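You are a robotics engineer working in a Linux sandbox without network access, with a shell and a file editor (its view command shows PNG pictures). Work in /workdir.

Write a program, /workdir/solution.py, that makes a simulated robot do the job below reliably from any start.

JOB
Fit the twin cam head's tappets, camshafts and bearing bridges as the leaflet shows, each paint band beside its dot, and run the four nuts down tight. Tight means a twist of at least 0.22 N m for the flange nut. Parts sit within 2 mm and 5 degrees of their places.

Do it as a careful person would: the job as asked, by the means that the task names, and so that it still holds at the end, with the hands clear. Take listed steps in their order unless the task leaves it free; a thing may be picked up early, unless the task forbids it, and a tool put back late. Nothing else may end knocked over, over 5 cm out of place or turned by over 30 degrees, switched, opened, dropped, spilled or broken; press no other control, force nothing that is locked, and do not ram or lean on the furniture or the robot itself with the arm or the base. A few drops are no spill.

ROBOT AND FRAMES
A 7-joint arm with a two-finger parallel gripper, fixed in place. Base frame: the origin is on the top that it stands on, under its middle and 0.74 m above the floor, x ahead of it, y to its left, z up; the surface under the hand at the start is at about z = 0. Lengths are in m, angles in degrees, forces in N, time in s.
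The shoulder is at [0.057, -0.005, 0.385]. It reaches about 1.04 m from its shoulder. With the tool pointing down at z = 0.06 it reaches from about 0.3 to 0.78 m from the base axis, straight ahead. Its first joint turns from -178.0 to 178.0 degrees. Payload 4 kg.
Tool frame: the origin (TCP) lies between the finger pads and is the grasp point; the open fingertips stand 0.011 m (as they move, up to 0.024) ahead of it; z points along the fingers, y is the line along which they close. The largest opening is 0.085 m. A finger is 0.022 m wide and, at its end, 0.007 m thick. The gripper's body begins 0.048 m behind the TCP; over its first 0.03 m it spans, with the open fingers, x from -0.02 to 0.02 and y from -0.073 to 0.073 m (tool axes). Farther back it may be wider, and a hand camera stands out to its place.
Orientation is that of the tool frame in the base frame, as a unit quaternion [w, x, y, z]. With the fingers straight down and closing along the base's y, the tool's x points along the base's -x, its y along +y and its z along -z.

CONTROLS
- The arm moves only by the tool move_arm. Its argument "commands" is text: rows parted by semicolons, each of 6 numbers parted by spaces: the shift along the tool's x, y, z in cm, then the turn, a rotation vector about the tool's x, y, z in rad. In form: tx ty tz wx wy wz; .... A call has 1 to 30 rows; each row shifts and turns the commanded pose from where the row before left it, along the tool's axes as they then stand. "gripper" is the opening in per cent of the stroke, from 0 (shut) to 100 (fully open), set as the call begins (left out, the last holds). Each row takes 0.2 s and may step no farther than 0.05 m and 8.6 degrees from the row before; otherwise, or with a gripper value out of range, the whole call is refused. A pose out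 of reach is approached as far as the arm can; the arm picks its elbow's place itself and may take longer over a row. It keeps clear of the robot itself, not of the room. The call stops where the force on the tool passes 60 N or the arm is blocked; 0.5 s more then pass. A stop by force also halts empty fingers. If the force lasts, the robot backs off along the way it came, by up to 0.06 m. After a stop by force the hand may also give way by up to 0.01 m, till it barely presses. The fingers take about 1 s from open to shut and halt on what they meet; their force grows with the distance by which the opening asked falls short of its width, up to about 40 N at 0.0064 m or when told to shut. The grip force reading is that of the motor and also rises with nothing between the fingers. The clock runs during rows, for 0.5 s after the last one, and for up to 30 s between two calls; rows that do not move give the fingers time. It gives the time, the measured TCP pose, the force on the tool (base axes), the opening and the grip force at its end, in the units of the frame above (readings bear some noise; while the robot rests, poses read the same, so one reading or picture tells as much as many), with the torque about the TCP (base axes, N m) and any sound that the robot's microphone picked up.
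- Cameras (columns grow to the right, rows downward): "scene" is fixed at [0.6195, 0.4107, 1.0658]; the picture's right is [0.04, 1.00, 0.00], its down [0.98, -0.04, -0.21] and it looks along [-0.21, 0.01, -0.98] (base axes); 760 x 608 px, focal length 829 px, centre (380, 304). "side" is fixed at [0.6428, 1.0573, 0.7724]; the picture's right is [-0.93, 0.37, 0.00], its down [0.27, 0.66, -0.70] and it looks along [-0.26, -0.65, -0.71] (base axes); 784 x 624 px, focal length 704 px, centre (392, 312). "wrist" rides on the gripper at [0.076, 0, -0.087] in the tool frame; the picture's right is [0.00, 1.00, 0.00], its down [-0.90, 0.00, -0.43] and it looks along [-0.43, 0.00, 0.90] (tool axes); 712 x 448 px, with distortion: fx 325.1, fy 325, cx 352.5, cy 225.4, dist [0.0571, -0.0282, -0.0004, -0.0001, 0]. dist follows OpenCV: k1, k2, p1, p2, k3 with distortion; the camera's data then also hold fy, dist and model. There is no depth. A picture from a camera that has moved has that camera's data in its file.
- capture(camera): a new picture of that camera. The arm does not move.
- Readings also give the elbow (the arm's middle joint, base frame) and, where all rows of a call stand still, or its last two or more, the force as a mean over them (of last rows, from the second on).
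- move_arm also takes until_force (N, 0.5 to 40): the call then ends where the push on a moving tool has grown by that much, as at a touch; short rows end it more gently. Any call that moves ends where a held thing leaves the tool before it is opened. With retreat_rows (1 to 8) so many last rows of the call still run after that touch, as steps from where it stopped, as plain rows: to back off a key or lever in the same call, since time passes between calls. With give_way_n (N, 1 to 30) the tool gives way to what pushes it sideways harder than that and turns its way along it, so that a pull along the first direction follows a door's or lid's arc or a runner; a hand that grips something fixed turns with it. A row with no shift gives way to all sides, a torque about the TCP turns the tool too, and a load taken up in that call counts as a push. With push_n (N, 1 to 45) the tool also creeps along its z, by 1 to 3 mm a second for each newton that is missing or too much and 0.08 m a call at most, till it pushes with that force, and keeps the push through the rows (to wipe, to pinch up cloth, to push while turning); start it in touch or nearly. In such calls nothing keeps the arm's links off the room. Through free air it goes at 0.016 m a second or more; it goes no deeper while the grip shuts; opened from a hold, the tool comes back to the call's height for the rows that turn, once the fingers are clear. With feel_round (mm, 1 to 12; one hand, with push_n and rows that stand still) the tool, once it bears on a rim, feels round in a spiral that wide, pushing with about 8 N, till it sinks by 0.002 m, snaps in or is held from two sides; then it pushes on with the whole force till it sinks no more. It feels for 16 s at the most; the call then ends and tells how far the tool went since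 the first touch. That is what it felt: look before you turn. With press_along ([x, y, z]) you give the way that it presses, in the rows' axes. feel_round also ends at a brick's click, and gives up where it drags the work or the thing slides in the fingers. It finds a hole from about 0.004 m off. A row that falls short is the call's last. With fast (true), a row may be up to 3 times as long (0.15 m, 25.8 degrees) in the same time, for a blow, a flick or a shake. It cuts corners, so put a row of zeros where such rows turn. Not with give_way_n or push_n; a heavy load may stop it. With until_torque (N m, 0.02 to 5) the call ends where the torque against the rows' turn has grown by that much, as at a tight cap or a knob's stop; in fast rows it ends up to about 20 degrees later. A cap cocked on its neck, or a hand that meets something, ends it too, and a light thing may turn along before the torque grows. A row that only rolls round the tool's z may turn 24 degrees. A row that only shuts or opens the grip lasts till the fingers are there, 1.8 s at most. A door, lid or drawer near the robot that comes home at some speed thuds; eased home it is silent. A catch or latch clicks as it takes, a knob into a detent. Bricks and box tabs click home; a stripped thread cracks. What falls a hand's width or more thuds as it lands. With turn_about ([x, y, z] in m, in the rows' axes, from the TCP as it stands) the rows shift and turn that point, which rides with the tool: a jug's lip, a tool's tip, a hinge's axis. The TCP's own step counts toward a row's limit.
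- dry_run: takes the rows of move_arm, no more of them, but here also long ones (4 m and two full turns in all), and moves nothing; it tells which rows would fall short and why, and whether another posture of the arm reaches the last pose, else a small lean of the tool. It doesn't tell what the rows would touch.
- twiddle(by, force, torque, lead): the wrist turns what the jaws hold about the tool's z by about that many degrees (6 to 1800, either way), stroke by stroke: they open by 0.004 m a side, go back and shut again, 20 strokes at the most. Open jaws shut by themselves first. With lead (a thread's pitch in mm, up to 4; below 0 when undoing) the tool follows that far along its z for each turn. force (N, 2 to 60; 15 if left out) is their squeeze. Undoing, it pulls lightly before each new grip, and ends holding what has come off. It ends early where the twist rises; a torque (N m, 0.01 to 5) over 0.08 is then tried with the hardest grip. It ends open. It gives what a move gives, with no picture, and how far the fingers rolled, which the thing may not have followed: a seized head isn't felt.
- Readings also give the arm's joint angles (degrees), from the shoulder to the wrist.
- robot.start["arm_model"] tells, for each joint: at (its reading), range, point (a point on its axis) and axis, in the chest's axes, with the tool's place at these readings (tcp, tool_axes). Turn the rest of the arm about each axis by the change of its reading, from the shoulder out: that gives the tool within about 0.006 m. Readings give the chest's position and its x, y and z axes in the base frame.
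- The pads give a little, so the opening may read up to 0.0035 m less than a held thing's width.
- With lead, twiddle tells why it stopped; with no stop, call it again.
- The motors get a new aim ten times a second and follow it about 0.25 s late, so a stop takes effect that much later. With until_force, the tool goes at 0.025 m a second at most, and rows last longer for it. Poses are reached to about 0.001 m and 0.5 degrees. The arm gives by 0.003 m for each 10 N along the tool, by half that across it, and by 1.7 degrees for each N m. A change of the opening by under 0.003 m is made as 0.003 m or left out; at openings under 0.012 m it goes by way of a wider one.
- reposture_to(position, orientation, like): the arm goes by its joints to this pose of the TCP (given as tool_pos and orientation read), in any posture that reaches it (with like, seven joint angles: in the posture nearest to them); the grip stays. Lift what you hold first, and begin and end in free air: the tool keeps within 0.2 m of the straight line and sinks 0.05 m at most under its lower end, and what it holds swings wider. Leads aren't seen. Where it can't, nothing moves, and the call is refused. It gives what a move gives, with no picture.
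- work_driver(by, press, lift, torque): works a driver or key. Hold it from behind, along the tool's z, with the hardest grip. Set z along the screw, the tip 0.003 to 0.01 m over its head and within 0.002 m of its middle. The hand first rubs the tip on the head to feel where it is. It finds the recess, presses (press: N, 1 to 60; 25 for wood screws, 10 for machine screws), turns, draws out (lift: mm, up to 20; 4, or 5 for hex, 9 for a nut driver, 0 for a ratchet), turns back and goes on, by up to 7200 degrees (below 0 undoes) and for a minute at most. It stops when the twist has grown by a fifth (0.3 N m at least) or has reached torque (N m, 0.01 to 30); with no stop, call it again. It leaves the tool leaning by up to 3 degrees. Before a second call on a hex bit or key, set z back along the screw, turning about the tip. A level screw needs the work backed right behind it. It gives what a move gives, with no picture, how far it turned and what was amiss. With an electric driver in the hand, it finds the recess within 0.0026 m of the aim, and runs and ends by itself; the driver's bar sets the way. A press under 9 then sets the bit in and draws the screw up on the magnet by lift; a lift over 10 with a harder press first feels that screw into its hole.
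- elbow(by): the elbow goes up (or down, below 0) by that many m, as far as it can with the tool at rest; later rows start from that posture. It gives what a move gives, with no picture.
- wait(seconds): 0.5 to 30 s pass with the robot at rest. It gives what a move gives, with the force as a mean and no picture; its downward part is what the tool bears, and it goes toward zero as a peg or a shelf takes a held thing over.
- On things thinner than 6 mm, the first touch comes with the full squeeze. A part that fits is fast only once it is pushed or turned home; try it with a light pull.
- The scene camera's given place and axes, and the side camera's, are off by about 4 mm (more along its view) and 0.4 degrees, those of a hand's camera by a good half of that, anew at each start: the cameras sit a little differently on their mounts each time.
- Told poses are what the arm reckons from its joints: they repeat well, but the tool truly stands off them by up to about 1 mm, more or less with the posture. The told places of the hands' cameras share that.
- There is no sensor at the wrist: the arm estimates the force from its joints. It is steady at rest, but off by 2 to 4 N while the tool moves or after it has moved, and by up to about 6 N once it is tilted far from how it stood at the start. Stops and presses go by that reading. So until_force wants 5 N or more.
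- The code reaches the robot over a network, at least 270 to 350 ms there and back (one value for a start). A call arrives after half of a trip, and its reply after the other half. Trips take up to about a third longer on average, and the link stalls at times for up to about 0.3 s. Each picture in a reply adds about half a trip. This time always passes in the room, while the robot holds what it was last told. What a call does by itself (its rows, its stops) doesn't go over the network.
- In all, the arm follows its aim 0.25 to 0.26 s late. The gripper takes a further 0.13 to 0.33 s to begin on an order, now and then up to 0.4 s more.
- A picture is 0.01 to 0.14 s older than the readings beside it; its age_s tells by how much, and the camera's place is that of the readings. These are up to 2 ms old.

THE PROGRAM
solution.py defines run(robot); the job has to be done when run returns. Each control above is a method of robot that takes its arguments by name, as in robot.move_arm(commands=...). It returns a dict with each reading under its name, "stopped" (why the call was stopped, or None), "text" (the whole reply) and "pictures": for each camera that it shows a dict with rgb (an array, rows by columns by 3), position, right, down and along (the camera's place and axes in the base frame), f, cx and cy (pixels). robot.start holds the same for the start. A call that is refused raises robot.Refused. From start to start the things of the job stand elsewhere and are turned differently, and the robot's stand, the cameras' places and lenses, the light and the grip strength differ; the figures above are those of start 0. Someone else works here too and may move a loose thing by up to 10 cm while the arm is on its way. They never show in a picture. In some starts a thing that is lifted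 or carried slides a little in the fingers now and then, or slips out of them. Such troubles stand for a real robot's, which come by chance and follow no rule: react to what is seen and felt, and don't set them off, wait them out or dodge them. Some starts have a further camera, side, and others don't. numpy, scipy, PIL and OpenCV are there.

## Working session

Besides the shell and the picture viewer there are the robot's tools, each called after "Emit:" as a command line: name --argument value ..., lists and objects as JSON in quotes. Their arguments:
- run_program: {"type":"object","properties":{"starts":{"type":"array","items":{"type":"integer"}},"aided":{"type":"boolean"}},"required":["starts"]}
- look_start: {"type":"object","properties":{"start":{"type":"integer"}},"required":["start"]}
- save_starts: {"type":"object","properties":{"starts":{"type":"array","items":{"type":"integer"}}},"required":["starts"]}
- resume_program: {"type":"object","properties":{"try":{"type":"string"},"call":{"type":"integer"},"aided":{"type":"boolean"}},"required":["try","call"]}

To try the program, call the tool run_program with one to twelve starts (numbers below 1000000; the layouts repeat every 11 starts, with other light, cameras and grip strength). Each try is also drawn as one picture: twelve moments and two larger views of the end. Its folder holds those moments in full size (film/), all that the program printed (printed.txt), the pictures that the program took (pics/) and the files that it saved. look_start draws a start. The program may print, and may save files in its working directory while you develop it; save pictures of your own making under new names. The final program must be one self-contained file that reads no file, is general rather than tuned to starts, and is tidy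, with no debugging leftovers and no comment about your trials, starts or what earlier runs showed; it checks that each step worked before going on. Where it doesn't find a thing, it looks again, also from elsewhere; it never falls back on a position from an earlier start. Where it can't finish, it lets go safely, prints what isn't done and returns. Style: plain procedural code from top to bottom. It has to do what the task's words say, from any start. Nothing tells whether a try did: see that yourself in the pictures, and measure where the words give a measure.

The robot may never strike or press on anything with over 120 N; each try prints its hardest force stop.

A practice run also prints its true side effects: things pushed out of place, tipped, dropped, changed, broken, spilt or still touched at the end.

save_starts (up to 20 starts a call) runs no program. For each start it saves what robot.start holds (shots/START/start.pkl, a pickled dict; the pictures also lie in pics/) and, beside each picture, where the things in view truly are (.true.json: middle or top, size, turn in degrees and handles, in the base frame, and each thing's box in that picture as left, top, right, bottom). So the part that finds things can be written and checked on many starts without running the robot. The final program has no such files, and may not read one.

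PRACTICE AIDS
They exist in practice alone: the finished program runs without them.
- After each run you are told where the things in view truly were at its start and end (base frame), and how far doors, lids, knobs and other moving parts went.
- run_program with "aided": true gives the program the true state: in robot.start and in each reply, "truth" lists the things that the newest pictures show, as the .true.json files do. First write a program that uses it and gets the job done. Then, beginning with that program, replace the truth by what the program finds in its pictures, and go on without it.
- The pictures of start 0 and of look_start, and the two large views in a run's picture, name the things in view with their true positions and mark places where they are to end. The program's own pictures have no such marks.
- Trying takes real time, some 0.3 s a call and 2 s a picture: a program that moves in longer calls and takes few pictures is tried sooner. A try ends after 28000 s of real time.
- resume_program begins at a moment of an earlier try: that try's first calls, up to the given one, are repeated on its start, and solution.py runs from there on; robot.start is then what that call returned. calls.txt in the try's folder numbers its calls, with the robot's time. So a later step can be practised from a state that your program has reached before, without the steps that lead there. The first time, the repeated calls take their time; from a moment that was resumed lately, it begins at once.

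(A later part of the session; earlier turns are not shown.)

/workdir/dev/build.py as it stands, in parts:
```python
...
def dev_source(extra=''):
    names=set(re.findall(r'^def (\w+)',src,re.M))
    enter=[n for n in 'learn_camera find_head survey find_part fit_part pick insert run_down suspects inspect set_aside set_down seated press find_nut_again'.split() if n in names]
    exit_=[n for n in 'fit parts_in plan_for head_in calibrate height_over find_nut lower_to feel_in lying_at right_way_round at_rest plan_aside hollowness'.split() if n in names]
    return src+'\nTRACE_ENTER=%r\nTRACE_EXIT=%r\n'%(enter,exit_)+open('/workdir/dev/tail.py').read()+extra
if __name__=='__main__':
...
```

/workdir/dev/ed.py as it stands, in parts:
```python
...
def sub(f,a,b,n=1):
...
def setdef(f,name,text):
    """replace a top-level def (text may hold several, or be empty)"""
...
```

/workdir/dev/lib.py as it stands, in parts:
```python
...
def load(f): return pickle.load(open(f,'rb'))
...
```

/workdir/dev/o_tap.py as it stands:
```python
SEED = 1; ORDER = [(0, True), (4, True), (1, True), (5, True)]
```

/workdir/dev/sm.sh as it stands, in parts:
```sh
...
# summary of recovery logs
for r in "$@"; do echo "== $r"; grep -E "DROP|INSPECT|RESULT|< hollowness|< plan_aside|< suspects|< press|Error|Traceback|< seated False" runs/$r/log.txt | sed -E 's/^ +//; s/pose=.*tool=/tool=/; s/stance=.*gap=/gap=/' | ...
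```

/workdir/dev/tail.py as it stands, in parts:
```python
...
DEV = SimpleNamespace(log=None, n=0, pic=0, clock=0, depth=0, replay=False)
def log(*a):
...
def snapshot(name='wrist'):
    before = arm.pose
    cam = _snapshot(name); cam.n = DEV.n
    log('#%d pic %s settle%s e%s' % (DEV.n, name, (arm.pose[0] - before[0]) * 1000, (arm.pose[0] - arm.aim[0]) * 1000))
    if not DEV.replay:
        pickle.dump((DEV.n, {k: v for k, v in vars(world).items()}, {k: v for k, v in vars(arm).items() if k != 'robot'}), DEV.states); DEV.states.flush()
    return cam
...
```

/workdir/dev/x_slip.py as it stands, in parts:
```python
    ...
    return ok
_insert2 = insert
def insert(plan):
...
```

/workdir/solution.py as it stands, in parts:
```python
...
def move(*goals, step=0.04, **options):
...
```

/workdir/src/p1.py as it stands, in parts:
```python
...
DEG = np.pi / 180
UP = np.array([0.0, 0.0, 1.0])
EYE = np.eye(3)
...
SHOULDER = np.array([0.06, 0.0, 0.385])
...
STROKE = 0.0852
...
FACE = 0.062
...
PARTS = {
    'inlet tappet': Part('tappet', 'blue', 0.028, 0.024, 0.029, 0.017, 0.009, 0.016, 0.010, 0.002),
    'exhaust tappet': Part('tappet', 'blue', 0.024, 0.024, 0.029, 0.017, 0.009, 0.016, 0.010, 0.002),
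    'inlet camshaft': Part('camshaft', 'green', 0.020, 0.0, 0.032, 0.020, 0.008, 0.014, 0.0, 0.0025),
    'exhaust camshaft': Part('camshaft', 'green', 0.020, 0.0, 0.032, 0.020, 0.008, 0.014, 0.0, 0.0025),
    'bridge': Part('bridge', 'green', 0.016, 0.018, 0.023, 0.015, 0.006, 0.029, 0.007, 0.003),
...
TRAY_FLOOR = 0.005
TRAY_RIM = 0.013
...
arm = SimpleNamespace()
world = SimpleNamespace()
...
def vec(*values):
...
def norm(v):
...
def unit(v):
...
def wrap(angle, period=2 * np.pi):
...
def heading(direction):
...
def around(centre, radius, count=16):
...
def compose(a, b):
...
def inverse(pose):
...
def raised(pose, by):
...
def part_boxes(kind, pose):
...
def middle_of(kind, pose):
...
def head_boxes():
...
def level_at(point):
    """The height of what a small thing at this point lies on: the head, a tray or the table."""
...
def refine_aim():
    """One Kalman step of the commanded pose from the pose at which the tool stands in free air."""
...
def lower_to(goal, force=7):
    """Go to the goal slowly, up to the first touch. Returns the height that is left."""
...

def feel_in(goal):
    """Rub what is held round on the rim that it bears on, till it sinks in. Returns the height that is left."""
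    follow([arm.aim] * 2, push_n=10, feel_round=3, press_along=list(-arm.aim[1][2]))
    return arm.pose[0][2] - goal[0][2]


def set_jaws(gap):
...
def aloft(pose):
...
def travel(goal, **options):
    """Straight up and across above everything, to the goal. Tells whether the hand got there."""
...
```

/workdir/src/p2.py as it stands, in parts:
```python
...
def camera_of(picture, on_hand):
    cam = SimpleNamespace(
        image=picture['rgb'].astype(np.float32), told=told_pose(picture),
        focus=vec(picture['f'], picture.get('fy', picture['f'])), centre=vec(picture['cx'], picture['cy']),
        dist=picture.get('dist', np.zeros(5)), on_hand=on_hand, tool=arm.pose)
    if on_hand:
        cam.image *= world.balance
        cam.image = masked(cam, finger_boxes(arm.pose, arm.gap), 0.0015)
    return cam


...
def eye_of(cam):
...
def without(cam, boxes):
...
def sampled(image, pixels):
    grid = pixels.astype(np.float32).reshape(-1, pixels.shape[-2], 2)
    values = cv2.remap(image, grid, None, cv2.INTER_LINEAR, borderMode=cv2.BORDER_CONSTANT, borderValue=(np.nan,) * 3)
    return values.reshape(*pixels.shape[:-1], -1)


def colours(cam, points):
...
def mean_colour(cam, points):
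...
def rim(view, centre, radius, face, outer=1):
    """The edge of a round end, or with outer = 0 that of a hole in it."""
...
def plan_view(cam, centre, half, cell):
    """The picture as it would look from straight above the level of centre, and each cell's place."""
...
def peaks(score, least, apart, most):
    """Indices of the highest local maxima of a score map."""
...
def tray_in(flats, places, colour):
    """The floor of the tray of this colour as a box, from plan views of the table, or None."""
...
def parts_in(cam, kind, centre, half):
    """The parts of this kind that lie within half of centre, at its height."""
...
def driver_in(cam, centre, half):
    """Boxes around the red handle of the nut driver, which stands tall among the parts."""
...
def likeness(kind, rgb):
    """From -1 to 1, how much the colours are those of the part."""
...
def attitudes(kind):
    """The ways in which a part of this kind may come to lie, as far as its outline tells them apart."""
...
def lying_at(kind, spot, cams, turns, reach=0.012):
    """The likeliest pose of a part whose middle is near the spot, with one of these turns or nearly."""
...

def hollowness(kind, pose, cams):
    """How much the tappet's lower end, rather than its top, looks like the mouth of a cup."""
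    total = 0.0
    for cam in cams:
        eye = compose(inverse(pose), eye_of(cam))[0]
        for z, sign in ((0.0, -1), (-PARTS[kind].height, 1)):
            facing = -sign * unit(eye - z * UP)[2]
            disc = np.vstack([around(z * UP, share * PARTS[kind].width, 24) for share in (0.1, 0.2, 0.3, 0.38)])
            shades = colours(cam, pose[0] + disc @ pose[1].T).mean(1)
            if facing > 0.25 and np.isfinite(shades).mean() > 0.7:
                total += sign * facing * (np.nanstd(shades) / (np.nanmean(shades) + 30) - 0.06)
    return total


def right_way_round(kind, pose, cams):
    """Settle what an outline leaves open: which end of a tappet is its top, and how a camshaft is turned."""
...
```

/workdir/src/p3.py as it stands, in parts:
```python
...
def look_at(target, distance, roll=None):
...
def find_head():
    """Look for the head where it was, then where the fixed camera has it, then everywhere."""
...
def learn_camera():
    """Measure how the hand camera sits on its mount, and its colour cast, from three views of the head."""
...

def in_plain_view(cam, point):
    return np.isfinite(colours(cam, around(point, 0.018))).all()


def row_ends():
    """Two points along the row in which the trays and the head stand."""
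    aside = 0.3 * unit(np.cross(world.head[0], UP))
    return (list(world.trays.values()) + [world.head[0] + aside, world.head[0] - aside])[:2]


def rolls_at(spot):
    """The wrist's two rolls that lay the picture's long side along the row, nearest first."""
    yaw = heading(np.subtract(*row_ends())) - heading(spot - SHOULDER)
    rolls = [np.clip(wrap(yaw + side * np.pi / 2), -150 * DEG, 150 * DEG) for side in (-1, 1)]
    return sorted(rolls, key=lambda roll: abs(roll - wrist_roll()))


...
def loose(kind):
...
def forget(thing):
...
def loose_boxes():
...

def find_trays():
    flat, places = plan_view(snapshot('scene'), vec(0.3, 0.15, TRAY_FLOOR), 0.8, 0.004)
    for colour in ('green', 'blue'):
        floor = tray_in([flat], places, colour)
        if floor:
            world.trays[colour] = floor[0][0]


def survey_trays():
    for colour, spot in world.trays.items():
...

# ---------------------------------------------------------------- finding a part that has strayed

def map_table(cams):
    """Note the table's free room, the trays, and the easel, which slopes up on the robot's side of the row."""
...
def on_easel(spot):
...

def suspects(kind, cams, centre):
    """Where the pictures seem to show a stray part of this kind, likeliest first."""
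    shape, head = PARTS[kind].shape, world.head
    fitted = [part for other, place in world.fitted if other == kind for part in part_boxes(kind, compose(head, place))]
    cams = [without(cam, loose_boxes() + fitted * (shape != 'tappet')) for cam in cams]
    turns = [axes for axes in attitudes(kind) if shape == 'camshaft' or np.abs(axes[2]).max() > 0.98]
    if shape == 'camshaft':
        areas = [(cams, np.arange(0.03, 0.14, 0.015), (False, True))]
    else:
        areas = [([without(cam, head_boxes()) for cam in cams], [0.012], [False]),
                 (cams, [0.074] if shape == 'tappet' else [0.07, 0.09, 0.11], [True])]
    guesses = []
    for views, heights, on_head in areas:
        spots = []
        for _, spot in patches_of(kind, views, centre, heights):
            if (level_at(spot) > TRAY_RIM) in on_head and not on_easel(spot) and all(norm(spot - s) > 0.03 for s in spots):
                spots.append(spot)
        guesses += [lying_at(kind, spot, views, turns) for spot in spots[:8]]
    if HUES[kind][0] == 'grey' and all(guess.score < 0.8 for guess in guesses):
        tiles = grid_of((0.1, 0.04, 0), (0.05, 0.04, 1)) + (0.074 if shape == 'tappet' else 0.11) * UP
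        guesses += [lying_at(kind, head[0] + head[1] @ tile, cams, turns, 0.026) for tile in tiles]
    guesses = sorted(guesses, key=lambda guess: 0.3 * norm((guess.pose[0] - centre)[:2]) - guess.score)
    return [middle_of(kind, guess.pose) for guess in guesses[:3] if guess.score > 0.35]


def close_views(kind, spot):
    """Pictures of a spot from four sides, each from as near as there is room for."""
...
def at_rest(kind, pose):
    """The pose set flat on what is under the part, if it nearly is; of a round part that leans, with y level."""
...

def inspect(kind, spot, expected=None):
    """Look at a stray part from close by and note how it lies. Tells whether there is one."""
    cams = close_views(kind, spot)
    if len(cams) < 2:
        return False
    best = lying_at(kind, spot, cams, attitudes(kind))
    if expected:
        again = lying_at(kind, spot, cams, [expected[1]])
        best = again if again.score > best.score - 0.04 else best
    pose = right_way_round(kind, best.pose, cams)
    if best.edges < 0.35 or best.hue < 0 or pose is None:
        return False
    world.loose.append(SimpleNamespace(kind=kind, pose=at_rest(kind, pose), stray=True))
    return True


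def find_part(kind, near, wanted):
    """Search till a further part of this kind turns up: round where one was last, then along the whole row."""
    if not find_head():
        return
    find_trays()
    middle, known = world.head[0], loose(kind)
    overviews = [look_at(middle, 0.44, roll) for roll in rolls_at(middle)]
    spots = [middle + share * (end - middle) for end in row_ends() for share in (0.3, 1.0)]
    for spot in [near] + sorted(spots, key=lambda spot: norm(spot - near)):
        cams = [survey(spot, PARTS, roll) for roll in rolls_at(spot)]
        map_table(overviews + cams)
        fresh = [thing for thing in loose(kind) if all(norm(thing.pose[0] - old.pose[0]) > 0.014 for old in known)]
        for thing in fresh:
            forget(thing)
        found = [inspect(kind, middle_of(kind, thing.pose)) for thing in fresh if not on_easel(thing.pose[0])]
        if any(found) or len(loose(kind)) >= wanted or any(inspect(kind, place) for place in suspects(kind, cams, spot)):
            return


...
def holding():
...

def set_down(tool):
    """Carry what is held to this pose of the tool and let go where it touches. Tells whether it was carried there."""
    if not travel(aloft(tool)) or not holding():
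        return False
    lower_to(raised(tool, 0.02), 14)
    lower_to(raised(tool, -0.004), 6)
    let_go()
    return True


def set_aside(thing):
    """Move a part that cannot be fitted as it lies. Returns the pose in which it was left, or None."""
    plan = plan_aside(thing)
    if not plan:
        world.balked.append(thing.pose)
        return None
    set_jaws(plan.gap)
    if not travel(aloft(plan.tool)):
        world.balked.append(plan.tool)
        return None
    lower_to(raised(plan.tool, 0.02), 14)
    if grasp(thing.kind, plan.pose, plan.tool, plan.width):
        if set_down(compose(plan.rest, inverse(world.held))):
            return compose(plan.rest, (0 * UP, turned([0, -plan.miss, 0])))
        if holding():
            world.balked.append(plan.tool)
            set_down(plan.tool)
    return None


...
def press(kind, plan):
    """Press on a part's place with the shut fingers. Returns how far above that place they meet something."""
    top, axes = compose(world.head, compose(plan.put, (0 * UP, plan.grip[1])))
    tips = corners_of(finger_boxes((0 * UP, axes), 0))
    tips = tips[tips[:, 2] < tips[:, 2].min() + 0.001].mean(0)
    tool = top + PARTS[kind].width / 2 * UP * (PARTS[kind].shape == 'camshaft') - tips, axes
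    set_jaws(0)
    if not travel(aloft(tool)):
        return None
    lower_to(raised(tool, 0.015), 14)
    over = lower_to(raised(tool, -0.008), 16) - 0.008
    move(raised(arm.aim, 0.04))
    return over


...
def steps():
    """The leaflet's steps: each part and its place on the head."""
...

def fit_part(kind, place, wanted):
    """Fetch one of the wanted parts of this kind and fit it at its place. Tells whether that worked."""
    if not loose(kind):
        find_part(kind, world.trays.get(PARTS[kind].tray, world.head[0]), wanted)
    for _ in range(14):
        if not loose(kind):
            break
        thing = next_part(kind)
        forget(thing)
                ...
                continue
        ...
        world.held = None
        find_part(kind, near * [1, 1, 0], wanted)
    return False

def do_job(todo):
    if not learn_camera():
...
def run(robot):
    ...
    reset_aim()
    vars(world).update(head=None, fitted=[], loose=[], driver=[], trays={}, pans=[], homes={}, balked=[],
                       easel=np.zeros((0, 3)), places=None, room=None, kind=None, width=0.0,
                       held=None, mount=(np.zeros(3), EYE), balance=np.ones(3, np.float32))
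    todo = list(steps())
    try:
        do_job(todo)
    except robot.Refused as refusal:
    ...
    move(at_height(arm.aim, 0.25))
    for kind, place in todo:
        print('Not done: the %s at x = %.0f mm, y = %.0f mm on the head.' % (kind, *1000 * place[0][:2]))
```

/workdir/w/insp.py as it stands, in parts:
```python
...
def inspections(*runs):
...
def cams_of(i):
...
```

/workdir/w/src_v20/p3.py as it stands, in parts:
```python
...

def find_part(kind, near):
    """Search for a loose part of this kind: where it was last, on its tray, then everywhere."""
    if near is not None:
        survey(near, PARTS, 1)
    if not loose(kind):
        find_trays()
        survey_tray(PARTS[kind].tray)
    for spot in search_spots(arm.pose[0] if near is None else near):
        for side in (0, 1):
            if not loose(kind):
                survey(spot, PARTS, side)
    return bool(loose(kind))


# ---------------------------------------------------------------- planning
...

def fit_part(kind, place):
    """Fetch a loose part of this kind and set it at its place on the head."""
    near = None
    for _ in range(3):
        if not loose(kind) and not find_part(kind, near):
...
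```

```bash
cd /workdir && mkdir -p w/src_v21 && cp src/*.py w/src_v21/ && python3 - <<'E'
exec(open('/workdir/dev/ed.py').read())
setdef('p2','hollowness','''
def hollowness(kind, pose, cams):
    """How much the tappet's lower end, rather than its top, looks like the mouth of a cup: dark within a lighter rim."""
    total, radius = 0.0, PARTS[kind].width / 2
    radii = np.r_[np.linspace(0.003, radius - 0.0035, 5), radius - 0.0015]
    for cam in cams:
        eye = compose(inverse(pose), eye_of(cam))[0]
        for z, sign in ((0.0, -1), (-PARTS[kind].height, 1)):
            facing = -sign * unit(eye - z * UP)[2]
            shades = colours(cam, pose[0] + np.array([around(z * UP, r, 24) for r in radii]) @ pose[1].T).mean(2) + 5
            if facing > 0.25 and np.isfinite(shades).mean(1).min() > 0.6:
                darkness = 0.64 - np.nanpercentile(shades[:-1], 10) / np.nanmedian(shades[-1])
                total += sign * facing * np.clip(darkness, -0.3, 0.3)
    return total
''')
sub('p2','''    grid = pixels.astype(np.float32).reshape(-1, pixels.shape[-2], 2)
''','''    if not pixels.size:
        return np.zeros((*pixels.shape[:-1], 3))
    grid = pixels.astype(np.float32).reshape(-1, pixels.shape[-2], 2)
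''')
sub('p2',"on_hand=on_hand, tool=arm.pose)","on_hand=on_hand, tool=arm.pose, before=None)")
setdef('p2','patches_of','''
def novelty(cam, flat, places):
    """From 0.2 to 1, how much a plan view differs from the one taken from the same pose before."""
    if cam.before is None:
        return 1.0
    old = colours(cam.before, places)
    return np.clip(norm(cv2.GaussianBlur(flat - old, None, 1.0)) / (norm(flat) + norm(old) + 60) / 0.09 - 0.2, 0.2, 1)


def patches_of(kind, cams, centre, half):
    """Places round centre, at its height, at which the pictures show a new patch of the part's colour, with their scores."""
    size = 2.0 if kind == 'nut' else 3.0
    views = [(cam, *plan_view(cam, centre, half, 0.002)) for cam in cams]
    likes = np.array([(likeness(kind, flat) + 1) / 2 * novelty(cam, flat, places) for cam, flat, places in views])
    like = np.nansum(likes, 0) / (np.isfinite(likes).sum(0) + 0.3)
    score = cv2.GaussianBlur(like, None, size) - 0.7 * cv2.GaussianBlur(like, None, 4 * size)
    return [(score[index], views[0][2][index]) for index in peaks(score, 0.05, 6, 60)]
''')
setdef('p3','in_plain_view','')
setdef('p3','row_ends','''
def find_trays():
    """Note where the trays stand. One that the fixed camera misses is sought across the head from the other."""
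    flat, places = plan_view(snapshot('scene'), vec(0.3, 0.15, TRAY_FLOOR), 0.8, 0.004)
    green, blue = (tray_in([flat], places, colour) for colour in ('green', 'blue'))
    middle = world.head[0]
    way = green[0][0] - middle if green else middle - blue[0][0] if blue else 0.3 * unit(np.cross(middle, UP))
    world.trays = {'green': middle + way, 'blue': blue[0][0] if blue else middle - way}
''')
setdef('p3','rolls_at','''
def tour_of(stops):
    """Views of each stop, a spot, a distance and the kinds sought there, with the picture laid along the row both ways."""
    row = heading(world.trays['green'] - world.trays['blue'])
    return [(vec(*spot[:2], 0.02), distance, kinds, wrap(row - heading(spot - SHOULDER) + side * np.pi / 2))
            for side in (-1, 1) for spot, distance, kinds in stops[::side]]


def plan_tour():
    """The views that take in both trays and the table round the head."""
    green, blue = ((spot, 0.33, [kind for kind, part in PARTS.items() if part.tray == colour])
                   for colour, spot in world.trays.items())
    world.tour = tour_of([green, (world.head[0], 0.44, []), blue])


def wanted(kind):
    return sum(other == kind for other, _ in world.todo)
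''')
setdef('p3','survey','''
def survey(tour):
    """Take the views of a tour, and note the driver and the upright parts that are still wanted. Returns the pictures."""
    cams, found = [], []
    set_jaws(STROKE)
    for spot, distance, kinds, roll in tour:
        cams.append(look_at(spot, distance, np.clip(roll, -150 * DEG, 150 * DEG)))
        cam = without(cams[-1], head_boxes())
        for kind in filter(wanted, kinds):
            found += parts_in(cam, kind, vec(*spot[:2], PARTS[kind].rest), 0.2)
        if 'bridge' in kinds or 'nut' in kinds:
            world.driver = driver_in(cam, spot, 0.22) or world.driver
    world.loose = []
    for thing in sorted(found, key=lambda thing: -thing.match):
        if all(norm(thing.pose[0] - other.pose[0]) > 0.014 for other in world.loose):
            world.loose.append(thing)
            world.homes.setdefault(thing.kind, thing.pose)
    return cams
''')
p=open('src/p3.py').read()
a=p.rindex('def find_trays():'); b=p.index('# ---------------------------------------------------------------- finding a part that has strayed')
p=p[:a]+p[b:]; open('src/p3.py','w').write(p)
sub('p3',"row_ends()\n    across","world.trays.values()\n    across")
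setdef('p3','suspects','''
def suspects(kind, cams, near):
    """Where the pictures seem to show a stray part of this kind, likeliest first."""
    shape, head = PARTS[kind].shape, world.head
    fitted = [part for other, place in world.fitted if other == kind for part in part_boxes(kind, compose(head, place))]
    cams = [without(cam, loose_boxes() + fitted) for cam in cams]
    beside = [without(cam, head_boxes()) for cam in cams]
    low, high = {'camshaft': ((0.02, 0.035, 0.05, 0.065), (0.08, 0.095, 0.11, 0.125)),
                 'tappet': ((0.012,), (0.074,))}.get(shape, ((0.012,), (0.07, 0.09, 0.11)))
    patches = [(score, spot, views) for views, heights, half in ((beside, low, 0.65), (cams, high, 0.15)) for z in heights
               for score, spot in patches_of(kind, views, head[0] + z * UP, half)
               if shape == 'camshaft' or (level_at(spot) > TRAY_RIM) == (z > FACE) and not on_easel(spot)]
    turns = [axes for axes in attitudes(kind) if shape == 'camshaft' or np.abs(axes[2]).max() > 0.98]
    spots, guesses = [], []
    for score, spot, views in sorted(patches, key=lambda patch: 0.15 * norm((patch[1] - near)[:2]) - patch[0]):
        if len(spots) < 6 and all(norm(spot - other) > 0.03 for other in spots):
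            views = [cam for cam in views if np.isfinite(mean_colour(cam, around(spot, 0.01))).all()]
            guess = lying_at(kind, spot, sorted(views, key=lambda cam: norm(eye_of(cam)[0] - spot))[:3], turns)
            spots.append(spot)
            guesses.append((guess.score + score, middle_of(kind, guess.pose)))
    return [spot for score, spot in sorted(guesses, key=lambda guess: -guess[0])[:3] if score > 0.6]
''')
setdef('p3','inspect','''
def inspect(kind, spot, expected=None):
    """Look at a stray part from close by and note how it lies. Tells whether there is one."""
    cams = close_views(kind, spot)
    if len(cams) < 2:
        return False
    best = lying_at(kind, spot, cams, attitudes(kind))
    if expected:
        again = lying_at(kind, spot, cams, [expected[1]])
        best = again if again.score > best.score - 0.04 else best
    pose = right_way_round(kind, best.pose, cams)
    if best.edges < (0.5 if PARTS[kind].shape == 'tappet' else 0.35) or best.hue < 0 or pose is None:
        return False
    if any(other == kind and norm(compose(world.head, place)[0] - best.pose[0]) < 0.008 for other, place in world.fitted):
        return False
    world.loose.append(SimpleNamespace(kind=kind, pose=at_rest(kind, pose), stray=True))
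    return True
''')
setdef('p3','find_part','''
def find_part(kind, near):
    """Search for a further part of this kind: from the usual views, which show what has changed, then from others."""
    if not find_head():
        return
    known, usual = loose(kind), survey(world.tour)
    for cam, before in zip(usual, world.before):
        cam.before = before
    map_table(usual)
    if not turns_up(kind, usual, known, near):
        find_trays()
        spots = [near] + [(2 * spot + world.head[0]) / 3 for spot in world.trays.values()]
        turns_up(kind, survey(tour_of([(spot, 0.3, PARTS) for spot in spots])), known, near)
''')
sub('p3','def find_part(kind, near):','''def turns_up(kind, cams, known, near):
    """Inspect what a survey shows of this kind besides the known parts. Tells whether none is missing any more."""
    fresh = [thing for thing in loose(kind) if all(norm(thing.pose[0] - old.pose[0]) > 0.004 for old in known)]
    for thing in fresh:
        forget(thing)
    found = [inspect(kind, middle_of(kind, thing.pose)) for thing in fresh if not on_easel(thing.pose[0])]
    return any(found) or len(loose(kind)) >= wanted(kind) or any(inspect(kind, spot) for spot in suspects(kind, cams, near))


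def find_part(kind, near):''')
sub('p3',"Tells whether none is missing any more.","Tells whether the search is over.")
sub('p3','''def set_down(tool):
    """Carry what is held to this pose of the tool and let go where it touches. Tells whether it was carried there."""
    if not travel(aloft(tool)) or not holding():
        return False
    lower_to(raised(tool, 0.02), 14)
''','''def set_down(tool):
    """Carry what is held to this pose of the tool and let go where it touches. Tells whether it was carried there."""
    if not travel(aloft(tool)) or not holding():
        return False
    hover_over(tool)
''')
sub('p3',"    lower_to(raised(plan.tool, 0.02), 14)\n","    hover_over(plan.tool)\n")
sub('p3',"    lower_to(raised(tool, 0.015), 14)\n","    hover_over(tool)\n")
sub('p1','def feel_in(goal):','''def hover_over(goal):
    """Sink to a little above the goal, unless something is in the way, and see how far the aim has drifted."""
    if lower_to(raised(goal, 0.02), 14) < 0.005:
        refine_aim()


def feel_in(goal):''')
sub('p3','''def fit_part(kind, place, wanted):
    """Fetch one of the wanted parts of this kind and fit it at its place. Tells whether that worked."""
    if not loose(kind):
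        find_part(kind, world.trays.get(PARTS[kind].tray, world.head[0]), wanted)''','''def fit_part(kind, place):
    """Fetch a part of this kind and fit it at its place. Tells whether that worked."""
    if not loose(kind):
        find_part(kind, world.trays[PARTS[kind].tray])''')
sub('p3',"find_part(kind, near * [1, 1, 0], wanted)","find_part(kind, near * [1, 1, 0])")
setdef('p3','do_job','''
def do_job():
    if not learn_camera():
        return
    find_trays()
    plan_tour()
    shape = None
    while world.todo:
        kind, place = world.todo[0]
        if PARTS[kind].shape != shape:
            shape, world.before = PARTS[kind].shape, survey(world.tour)
        if not fit_part(kind, place):
            return
        world.todo.pop(0)
''')
sub('p3','''    vars(world).update(head=None, fitted=[], loose=[], driver=[], trays={}, pans=[], homes={}, balked=[],
                       easel=np.zeros((0, 3)), places=None, room=None, kind=None, width=0.0,
                       held=None, mount=(np.zeros(3), EYE), balance=np.ones(3, np.float32))
    todo = list(steps())
    try:
        do_job(todo)''','''    vars(world).update(todo=list(steps()), head=None, fitted=[], loose=[], driver=[], trays={}, pans=[], homes={},
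                       tour=[], before=[], balked=[], easel=np.zeros((0, 3)), places=None, room=None,
                       kind=None, width=0.0, held=None, mount=(np.zeros(3), EYE), balance=np.ones(3, np.float32))
    try:
        do_job()''')
sub('p3',"    for kind, place in todo:\n","    for kind, place in world.todo:\n")
E
grep -n "row_ends\|rolls_at\|survey_trays\|in_plain_view" src/*.py; grep -n "driver" src/p3.py; python3 - <<'E'
import re
p=open('/workdir/dev/tail.py').read()
p=p.replace("{k: v for k, v in vars(world).items()}","{k: ([c.n for c in v] if k == 'before' else v) for k, v in vars(world).items()}")
open('/workdir/dev/tail.py','w').write(p)
p=open('/workdir/dev/x_slip.py').read()
a=p.index('def do_job(todo):')
p=p[:a]+'''def do_job():
    DEV.rng = np.random.default_rng(SEED + int(arm.robot.start['pictures']['scene']['rgb'].sum()) % 100000)
    learn_camera(); find_trays(); plan_tour()
    todo = list(world.todo); shape = None
    for k, drop in ORDER:
        kind, place = todo[k]
        if PARTS[kind].shape != shape:
            shape, world.before = PARTS[kind].shape, survey(world.tour)
        DEV.drop = drop
        ok = fit_part(kind, place)
        log('RESULT', kind, ok, 'left', len(loose(kind)), 'of', wanted(kind)); print(kind, ok, len(loose(kind)), end='; ')
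        world.todo = [t for t in world.todo if t is not todo[k]]
    world.todo.clear()
'''
open('/workdir/dev/x_slip.py','w').write(p)
# truth logging alone
open('/workdir/dev/x_truth.py','w').write(p[:p.index('_insert2 = insert')])
E
cat > w/t57.py <<'E'
exec(open('/workdir/w/insp.py').read())
import sys
for d in load('w/ends020.pkl'):
    i=[i for i in inspections(d.run) if i.n==d.n][0]
    print(d.name,d.kind,d.tilt,round(d.got),'%.2f'%hollowness(d.kind,d.pose,cams_of(i)))
E
python3 w/t57.py
```

```text
103:    """Take the views of a tour, and note the driver and the upright parts that are still wanted. Returns the pictures."""
112:            world.driver = driver_in(cam, spot, 0.22) or world.driver
130:    return [part for thing in world.loose for part in part_boxes(thing.kind, thing.pose)] + world.driver
753:    vars(world).update(todo=list(steps()), head=None, fitted=[], loose=[], driver=[], trays={}, pans=[], homes={},
0#50 inlet tappet 90 90 0.04
0#78 inlet tappet 90 90 0.18
0#105 inlet tappet 0 0 1.00
0#158 exhaust tappet 90 90 0.22
0#183 exhaust tappet 0 0 0.60
0#219 exhaust tappet 90 90 -0.14
0#244 exhaust tappet None 0 -0.61
0#296 inlet tappet 0 0 0.63
0#347 exhaust tappet 90 90 0.00
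0#372 exhaust tappet 90 90 0.11
0#397 exhaust tappet 0 0 0.61
0#433 exhaust tappet 90 90 0.14
0#458 exhaust tappet None 0 -0.61
9#50 inlet tappet 0 0 1.00
9#103 exhaust tappet 180 0 -0.65
9#157 inlet tappet 155 31 -0.54
9#185 inlet tappet 90 90 0.21
9#212 inlet tappet 0 0 0.86
9#238 inlet tappet 90 90 -0.08
9#264 inlet tappet 180 0 -0.53
9#290 inlet tappet 90 90 0.13
9#338 inlet tappet 0 0 0.69
9#395 exhaust tappet 89 90 0.12
9#420 exhaust tappet 0 0 0.72
9#450 exhaust tappet 90 90 0.14
9#476 exhaust tappet 0 0 0.65
```

```bash
cd /workdir && python3 - <<'E'
exec(open('/workdir/dev/ed.py').read())
sub('p3','''    cams, found = [], []
    set_jaws(STROKE)''','''    cams, found, driver = [], [], []
    set_jaws(STROKE)''')
sub('p3','''        if 'bridge' in kinds or 'nut' in kinds:
            world.driver = driver_in(cam, spot, 0.22) or world.driver
    world.loose = []
''','''        driver = driver or driver_in(cam, spot, 0.22)
    world.loose, world.driver = [], driver or world.driver
''')
E
cat > dev/o_mix.py <<'E'
SEED = 2; ORDER = [(0, True), (8, True), (9, False), (10, True), (11, False), (12, True), (13, True)]
def run_down(place):
    move(raised(arm.aim, 0.02)); return True
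E
python3 dev/build.py dev/x_slip.py dev/o_mix.py; python3 -m pyflakes solution.py 2>&1 | head
```

```text
1996 lines
python3.13: No module named pyflakes
```

Emit:
run_program --starts '[0,2,4,9]' --aided true

```text
start 0: the program ran to its end; ended at 3753 s after 1500 calls; force stops 0; side effects: none; picture: runs/021_start0/film.png
truly, at the start (base frame, m): twin cam head middle [0.41, 0.368, 0.058], turned 11.0 degrees; inlet tappet middle [0.333, 0.043, 0.017], turned 96.0 degrees; inlet tappet middle [0.327, 0.092, 0.017], turned 96.0 degrees; inlet tappet middle [0.322, 0.142, 0.017], turned 96.0 degrees; inlet tappet middle [0.316, 0.192, 0.017], turned 96.0 degrees; inlet camshaft middle [0.302, 0.682, 0.032], turned 89.0 degrees; exhaust tappet middle [0.387, 0.049, 0.017], turned 96.0 degrees; exhaust tappet middle [0.382, 0.098, 0.017], turned 96.0 degrees; exhaust tappet middle [0.376, 0.148, 0.017], turned 96.0 degrees; exhaust tappet middle [0.371, 0.198, 0.017], turned 96.0 degrees; exhaust camshaft middle [0.358, 0.681, 0.032], turned 89.0 degrees; bearing bridge middle [0.397, 0.635, 0.014], turned -1.0 degrees; bearing bridge middle [0.431, 0.634, 0.014], turned -1.0 degrees; flange nut middle [0.442, 0.055, 0.015], turned 96.0 degrees; flange nut middle [0.437, 0.104, 0.015], turned 96.0 degrees; flange nut middle [0.431, 0.154, 0.015], turned 96.0 degrees
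truly, at the end (base frame, m): twin cam head middle [0.401, 0.345, 0.058], turned 13.0 degrees; inlet tappet middle [0.332, 0.042, 0.017], turned 96.0 degrees; inlet tappet middle [0.327, 0.092, 0.017], turned 96.0 degrees; inlet tappet middle [0.321, 0.356, 0.058], turned -136.0 degrees; inlet tappet middle [0.441, 0.322, 0.072], turned -172.0 degrees; inlet camshaft middle [0.401, 0.374, 0.086], turned 13.0 degrees; exhaust tappet middle [0.387, 0.048, 0.017], turned 96.0 degrees; exhaust tappet middle [0.382, 0.098, 0.017], turned 96.0 degrees; exhaust tappet middle [0.376, 0.148, 0.017], turned 96.0 degrees; exhaust tappet middle [0.371, 0.198, 0.017], turned 96.0 degrees; exhaust camshaft middle [0.358, 0.679, 0.032], turned 89.0 degrees; bearing bridge middle [0.501, 0.367, 0.095], turned 13.0 degrees; bearing bridge middle [0.3, 0.323, 0.095], turned -167.0 degrees; flange nut middle [0.29, 0.369, 0.116], turned 109.0 degrees; flange nut middle [0.458, 0.121, 0.009], turned 105.0 degrees; flange nut middle [0.311, 0.276, 0.116], turned 163.0 degrees
inlet tappet True 2; inlet camshaft True 0; exhaust camshaft False 1; bridge True 1; bridge True 0; nut True 3; nut True 2; robot time 3753, calls 1500, pics 428, real 4650

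start 2: the program ran to its end; ended at 7509 s after 8166 calls; force stops 0; side effects: none; picture: runs/021_start2/film.png
truly, at the start (base frame, m): twin cam head middle [0.343, 0.312, 0.058], turned 169.0 degrees; inlet tappet middle [0.736, 0.28, 0.017], turned -167.0 degrees; inlet tappet middle [0.688, 0.269, 0.017], turned -167.0 degrees; inlet tappet middle [0.639, 0.258, 0.017], turned -167.0 degrees; inlet tappet middle [0.59, 0.246, 0.017], turned -167.0 degrees; inlet camshaft middle [0.036, 0.265, 0.032], turned 172.0 degrees; exhaust tappet middle [0.724, 0.334, 0.017], turned -167.0 degrees; exhaust tappet middle [0.675, 0.323, 0.017], turned -167.0 degrees; exhaust tappet middle [0.627, 0.311, 0.017], turned -167.0 degrees; exhaust tappet middle [0.578, 0.3, 0.017], turned -167.0 degrees; exhaust camshaft middle [0.043, 0.32, 0.032], turned 172.0 degrees; bearing bridge middle [0.094, 0.353, 0.014], turned 82.0 degrees; bearing bridge middle [0.099, 0.387, 0.014], turned 82.0 degrees; flange nut middle [0.711, 0.388, 0.015], turned -167.0 degrees; flange nut middle [0.663, 0.376, 0.015], turned -167.0 degrees; flange nut middle [0.614, 0.365, 0.015], turned -167.0 degrees
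truly, at the end (base frame, m): twin cam head middle [0.343, 0.313, 0.058], turned 169.0 degrees; inlet tappet middle [0.736, 0.28, 0.017], turned -167.0 degrees; inlet tappet middle [0.687, 0.269, 0.017], turned -166.0 degrees; inlet tappet middle [0.639, 0.257, 0.017], turned -168.0 degrees; inlet tappet middle [0.412, 0.271, 0.058], turned 126.0 degrees; inlet camshaft middle [0.203, 0.174, 0.019], turned 166.0 degrees; exhaust tappet middle [0.723, 0.333, 0.017], turned -167.0 degrees; exhaust tappet middle [0.675, 0.322, 0.017], turned -167.0 degrees; exhaust tappet middle [0.626, 0.311, 0.017], turned -167.0 degrees; exhaust tappet middle [0.577, 0.299, 0.017], turned -167.0 degrees; exhaust camshaft middle [0.341, 0.342, 0.086], turned 169.0 degrees; bearing bridge middle [0.445, 0.293, 0.095], turned 169.0 degrees; bearing bridge middle [0.243, 0.333, 0.095], turned -11.0 degrees; flange nut middle [0.711, 0.387, 0.015], turned -167.0 degrees; flange nut middle [0.662, 0.375, 0.015], turned -167.0 degrees; flange nut middle [0.435, 0.246, 0.116], turned -71.0 degrees
inlet tappet False 3; inlet camshaft False 1; exhaust camshaft True 0; bridge True 1; bridge True 0; nut True 3; nut True 2; robot time 7509, calls 8166, pics 506, real 10244

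start 4: the program ran to its end; ended at 2621 s after 1248 calls; force stops 9, the hardest at 89 N; side effects: pressed on side window with the arm or base; picture: runs/021_start4/film.png
truly, at the start (base frame, m): twin cam head middle [0.338, 0.327, 0.058], turned -102.0 degrees; inlet tappet middle [0.708, 0.281, 0.017], turned -179.0 degrees; inlet tappet middle [0.658, 0.279, 0.017], turned -179.0 degrees; inlet tappet middle [0.608, 0.278, 0.017], turned -179.0 degrees; inlet tappet middle [0.558, 0.277, 0.017], turned -179.0 degrees; inlet camshaft middle [0.014, 0.28, 0.032], turned -172.0 degrees; exhaust tappet middle [0.707, 0.336, 0.017], turned -179.0 degrees; exhaust tappet middle [0.657, 0.334, 0.017], turned -179.0 degrees; exhaust tappet middle [0.607, 0.333, 0.017], turned -179.0 degrees; exhaust tappet middle [0.557, 0.332, 0.017], turned -179.0 degrees; exhaust camshaft middle [0.006, 0.335, 0.032], turned -172.0 degrees; bearing bridge middle [0.045, 0.381, 0.014], turned 98.0 degrees; bearing bridge middle [0.041, 0.415, 0.014], turned 98.0 degrees; flange nut middle [0.705, 0.391, 0.015], turned -179.0 degrees; flange nut middle [0.655, 0.389, 0.015], turned -179.0 degrees; flange nut middle [0.605, 0.388, 0.015], turned -179.0 degrees
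truly, at the end (base frame, m): twin cam head middle [0.333, 0.331, 0.058], turned -100.0 degrees; inlet tappet middle [0.708, 0.28, 0.017], turned -178.0 degrees; inlet tappet middle [0.658, 0.279, 0.017], turned -178.0 degrees; inlet tappet middle [0.608, 0.278, 0.017], turned -178.0 degrees; inlet tappet middle [0.373, 0.4, 0.058], turned 1.0 degrees; inlet camshaft middle [0.359, 0.319, 0.086], turned -100.0 degrees; exhaust tappet middle [0.706, 0.335, 0.017], turned -178.0 degrees; exhaust tappet middle [0.656, 0.334, 0.017], turned -178.0 degrees; exhaust tappet middle [0.606, 0.333, 0.017], turned -178.0 degrees; exhaust tappet middle [0.556, 0.331, 0.017], turned -179.0 degrees; exhaust camshaft middle [0.304, 0.329, 0.086], turned -100.0 degrees; bearing bridge middle [0.183, 0.432, 0.056], turned -60.0 degrees; bearing bridge middle [0.35, 0.432, 0.095], turned -100.0 degrees; flange nut middle [0.705, 0.39, 0.015], turned -178.0 degrees; flange nut middle [0.655, 0.389, 0.015], turned -178.0 degrees; flange nut middle [0.397, 0.424, 0.116], turned -160.0 degrees
inlet tappet True 3; inlet camshaft True 0; exhaust camshaft True 0; bridge True 0; bridge False 0; nut True 3; nut True 2; robot time 2621, calls 1248, pics 236, real 3334

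start 9: the program ran to its end; ended at 3172 s after 2162 calls; force stops 2, the hardest at 73 N; side effects: none; picture: runs/021_start9/film.png
truly, at the start (base frame, m): twin cam head middle [0.476, 0.002, 0.058], turned 5.0 degrees; inlet tappet middle [0.707, -0.306, 0.017], turned 144.0 degrees; inlet tappet middle [0.666, -0.277, 0.017], turned 144.0 degrees; inlet tappet middle [0.626, -0.248, 0.017], turned 144.0 degrees; inlet tappet middle [0.585, -0.218, 0.017], turned 144.0 degrees; inlet camshaft middle [0.196, 0.183, 0.032], turned 139.0 degrees; exhaust tappet middle [0.739, -0.262, 0.017], turned 144.0 degrees; exhaust tappet middle [0.699, -0.233, 0.017], turned 144.0 degrees; exhaust tappet middle [0.658, -0.203, 0.017], turned 144.0 degrees; exhaust tappet middle [0.618, -0.174, 0.017], turned 144.0 degrees; exhaust camshaft middle [0.233, 0.225, 0.032], turned 139.0 degrees; bearing bridge middle [0.293, 0.225, 0.014], turned 49.0 degrees; bearing bridge middle [0.316, 0.25, 0.014], turned 49.0 degrees; flange nut middle [0.771, -0.218, 0.015], turned 144.0 degrees; flange nut middle [0.731, -0.188, 0.015], turned 144.0 degrees; flange nut middle [0.69, -0.159, 0.015], turned 144.0 degrees
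truly, at the end (base frame, m): twin cam head middle [0.466, -0.01, 0.058], turned 4.0 degrees; inlet tappet middle [0.706, -0.306, 0.017], turned 144.0 degrees; inlet tappet middle [0.665, -0.277, 0.017], turned 144.0 degrees; inlet tappet middle [0.625, -0.248, 0.017], turned 144.0 degrees; inlet tappet middle [0.389, 0.013, 0.058], turned -133.0 degrees; inlet camshaft middle [0.472, 0.018, 0.086], turned 4.0 degrees; exhaust tappet middle [0.738, -0.261, 0.017], turned 144.0 degrees; exhaust tappet middle [0.697, -0.232, 0.017], turned 144.0 degrees; exhaust tappet middle [0.657, -0.203, 0.017], turned 144.0 degrees; exhaust tappet middle [0.616, -0.174, 0.017], turned 144.0 degrees; exhaust camshaft middle [0.476, -0.037, 0.086], turned 4.0 degrees; bearing bridge middle [0.466, 0.191, 0.056], turned 90.0 degrees; bearing bridge middle [0.364, -0.016, 0.095], turned 4.0 degrees; flange nut middle [0.77, -0.216, 0.015], turned 144.0 degrees; flange nut middle [0.361, 0.031, 0.116], turned 154.0 degrees; flange nut middle [0.367, -0.064, 0.116], turned 124.0 degrees
inlet tappet True 3; inlet camshaft True 0; exhaust camshaft True 0; bridge True 1; bridge False 0; nut True 3; nut True 1; robot time 3172, calls 2162, pics 289, real 4179
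```

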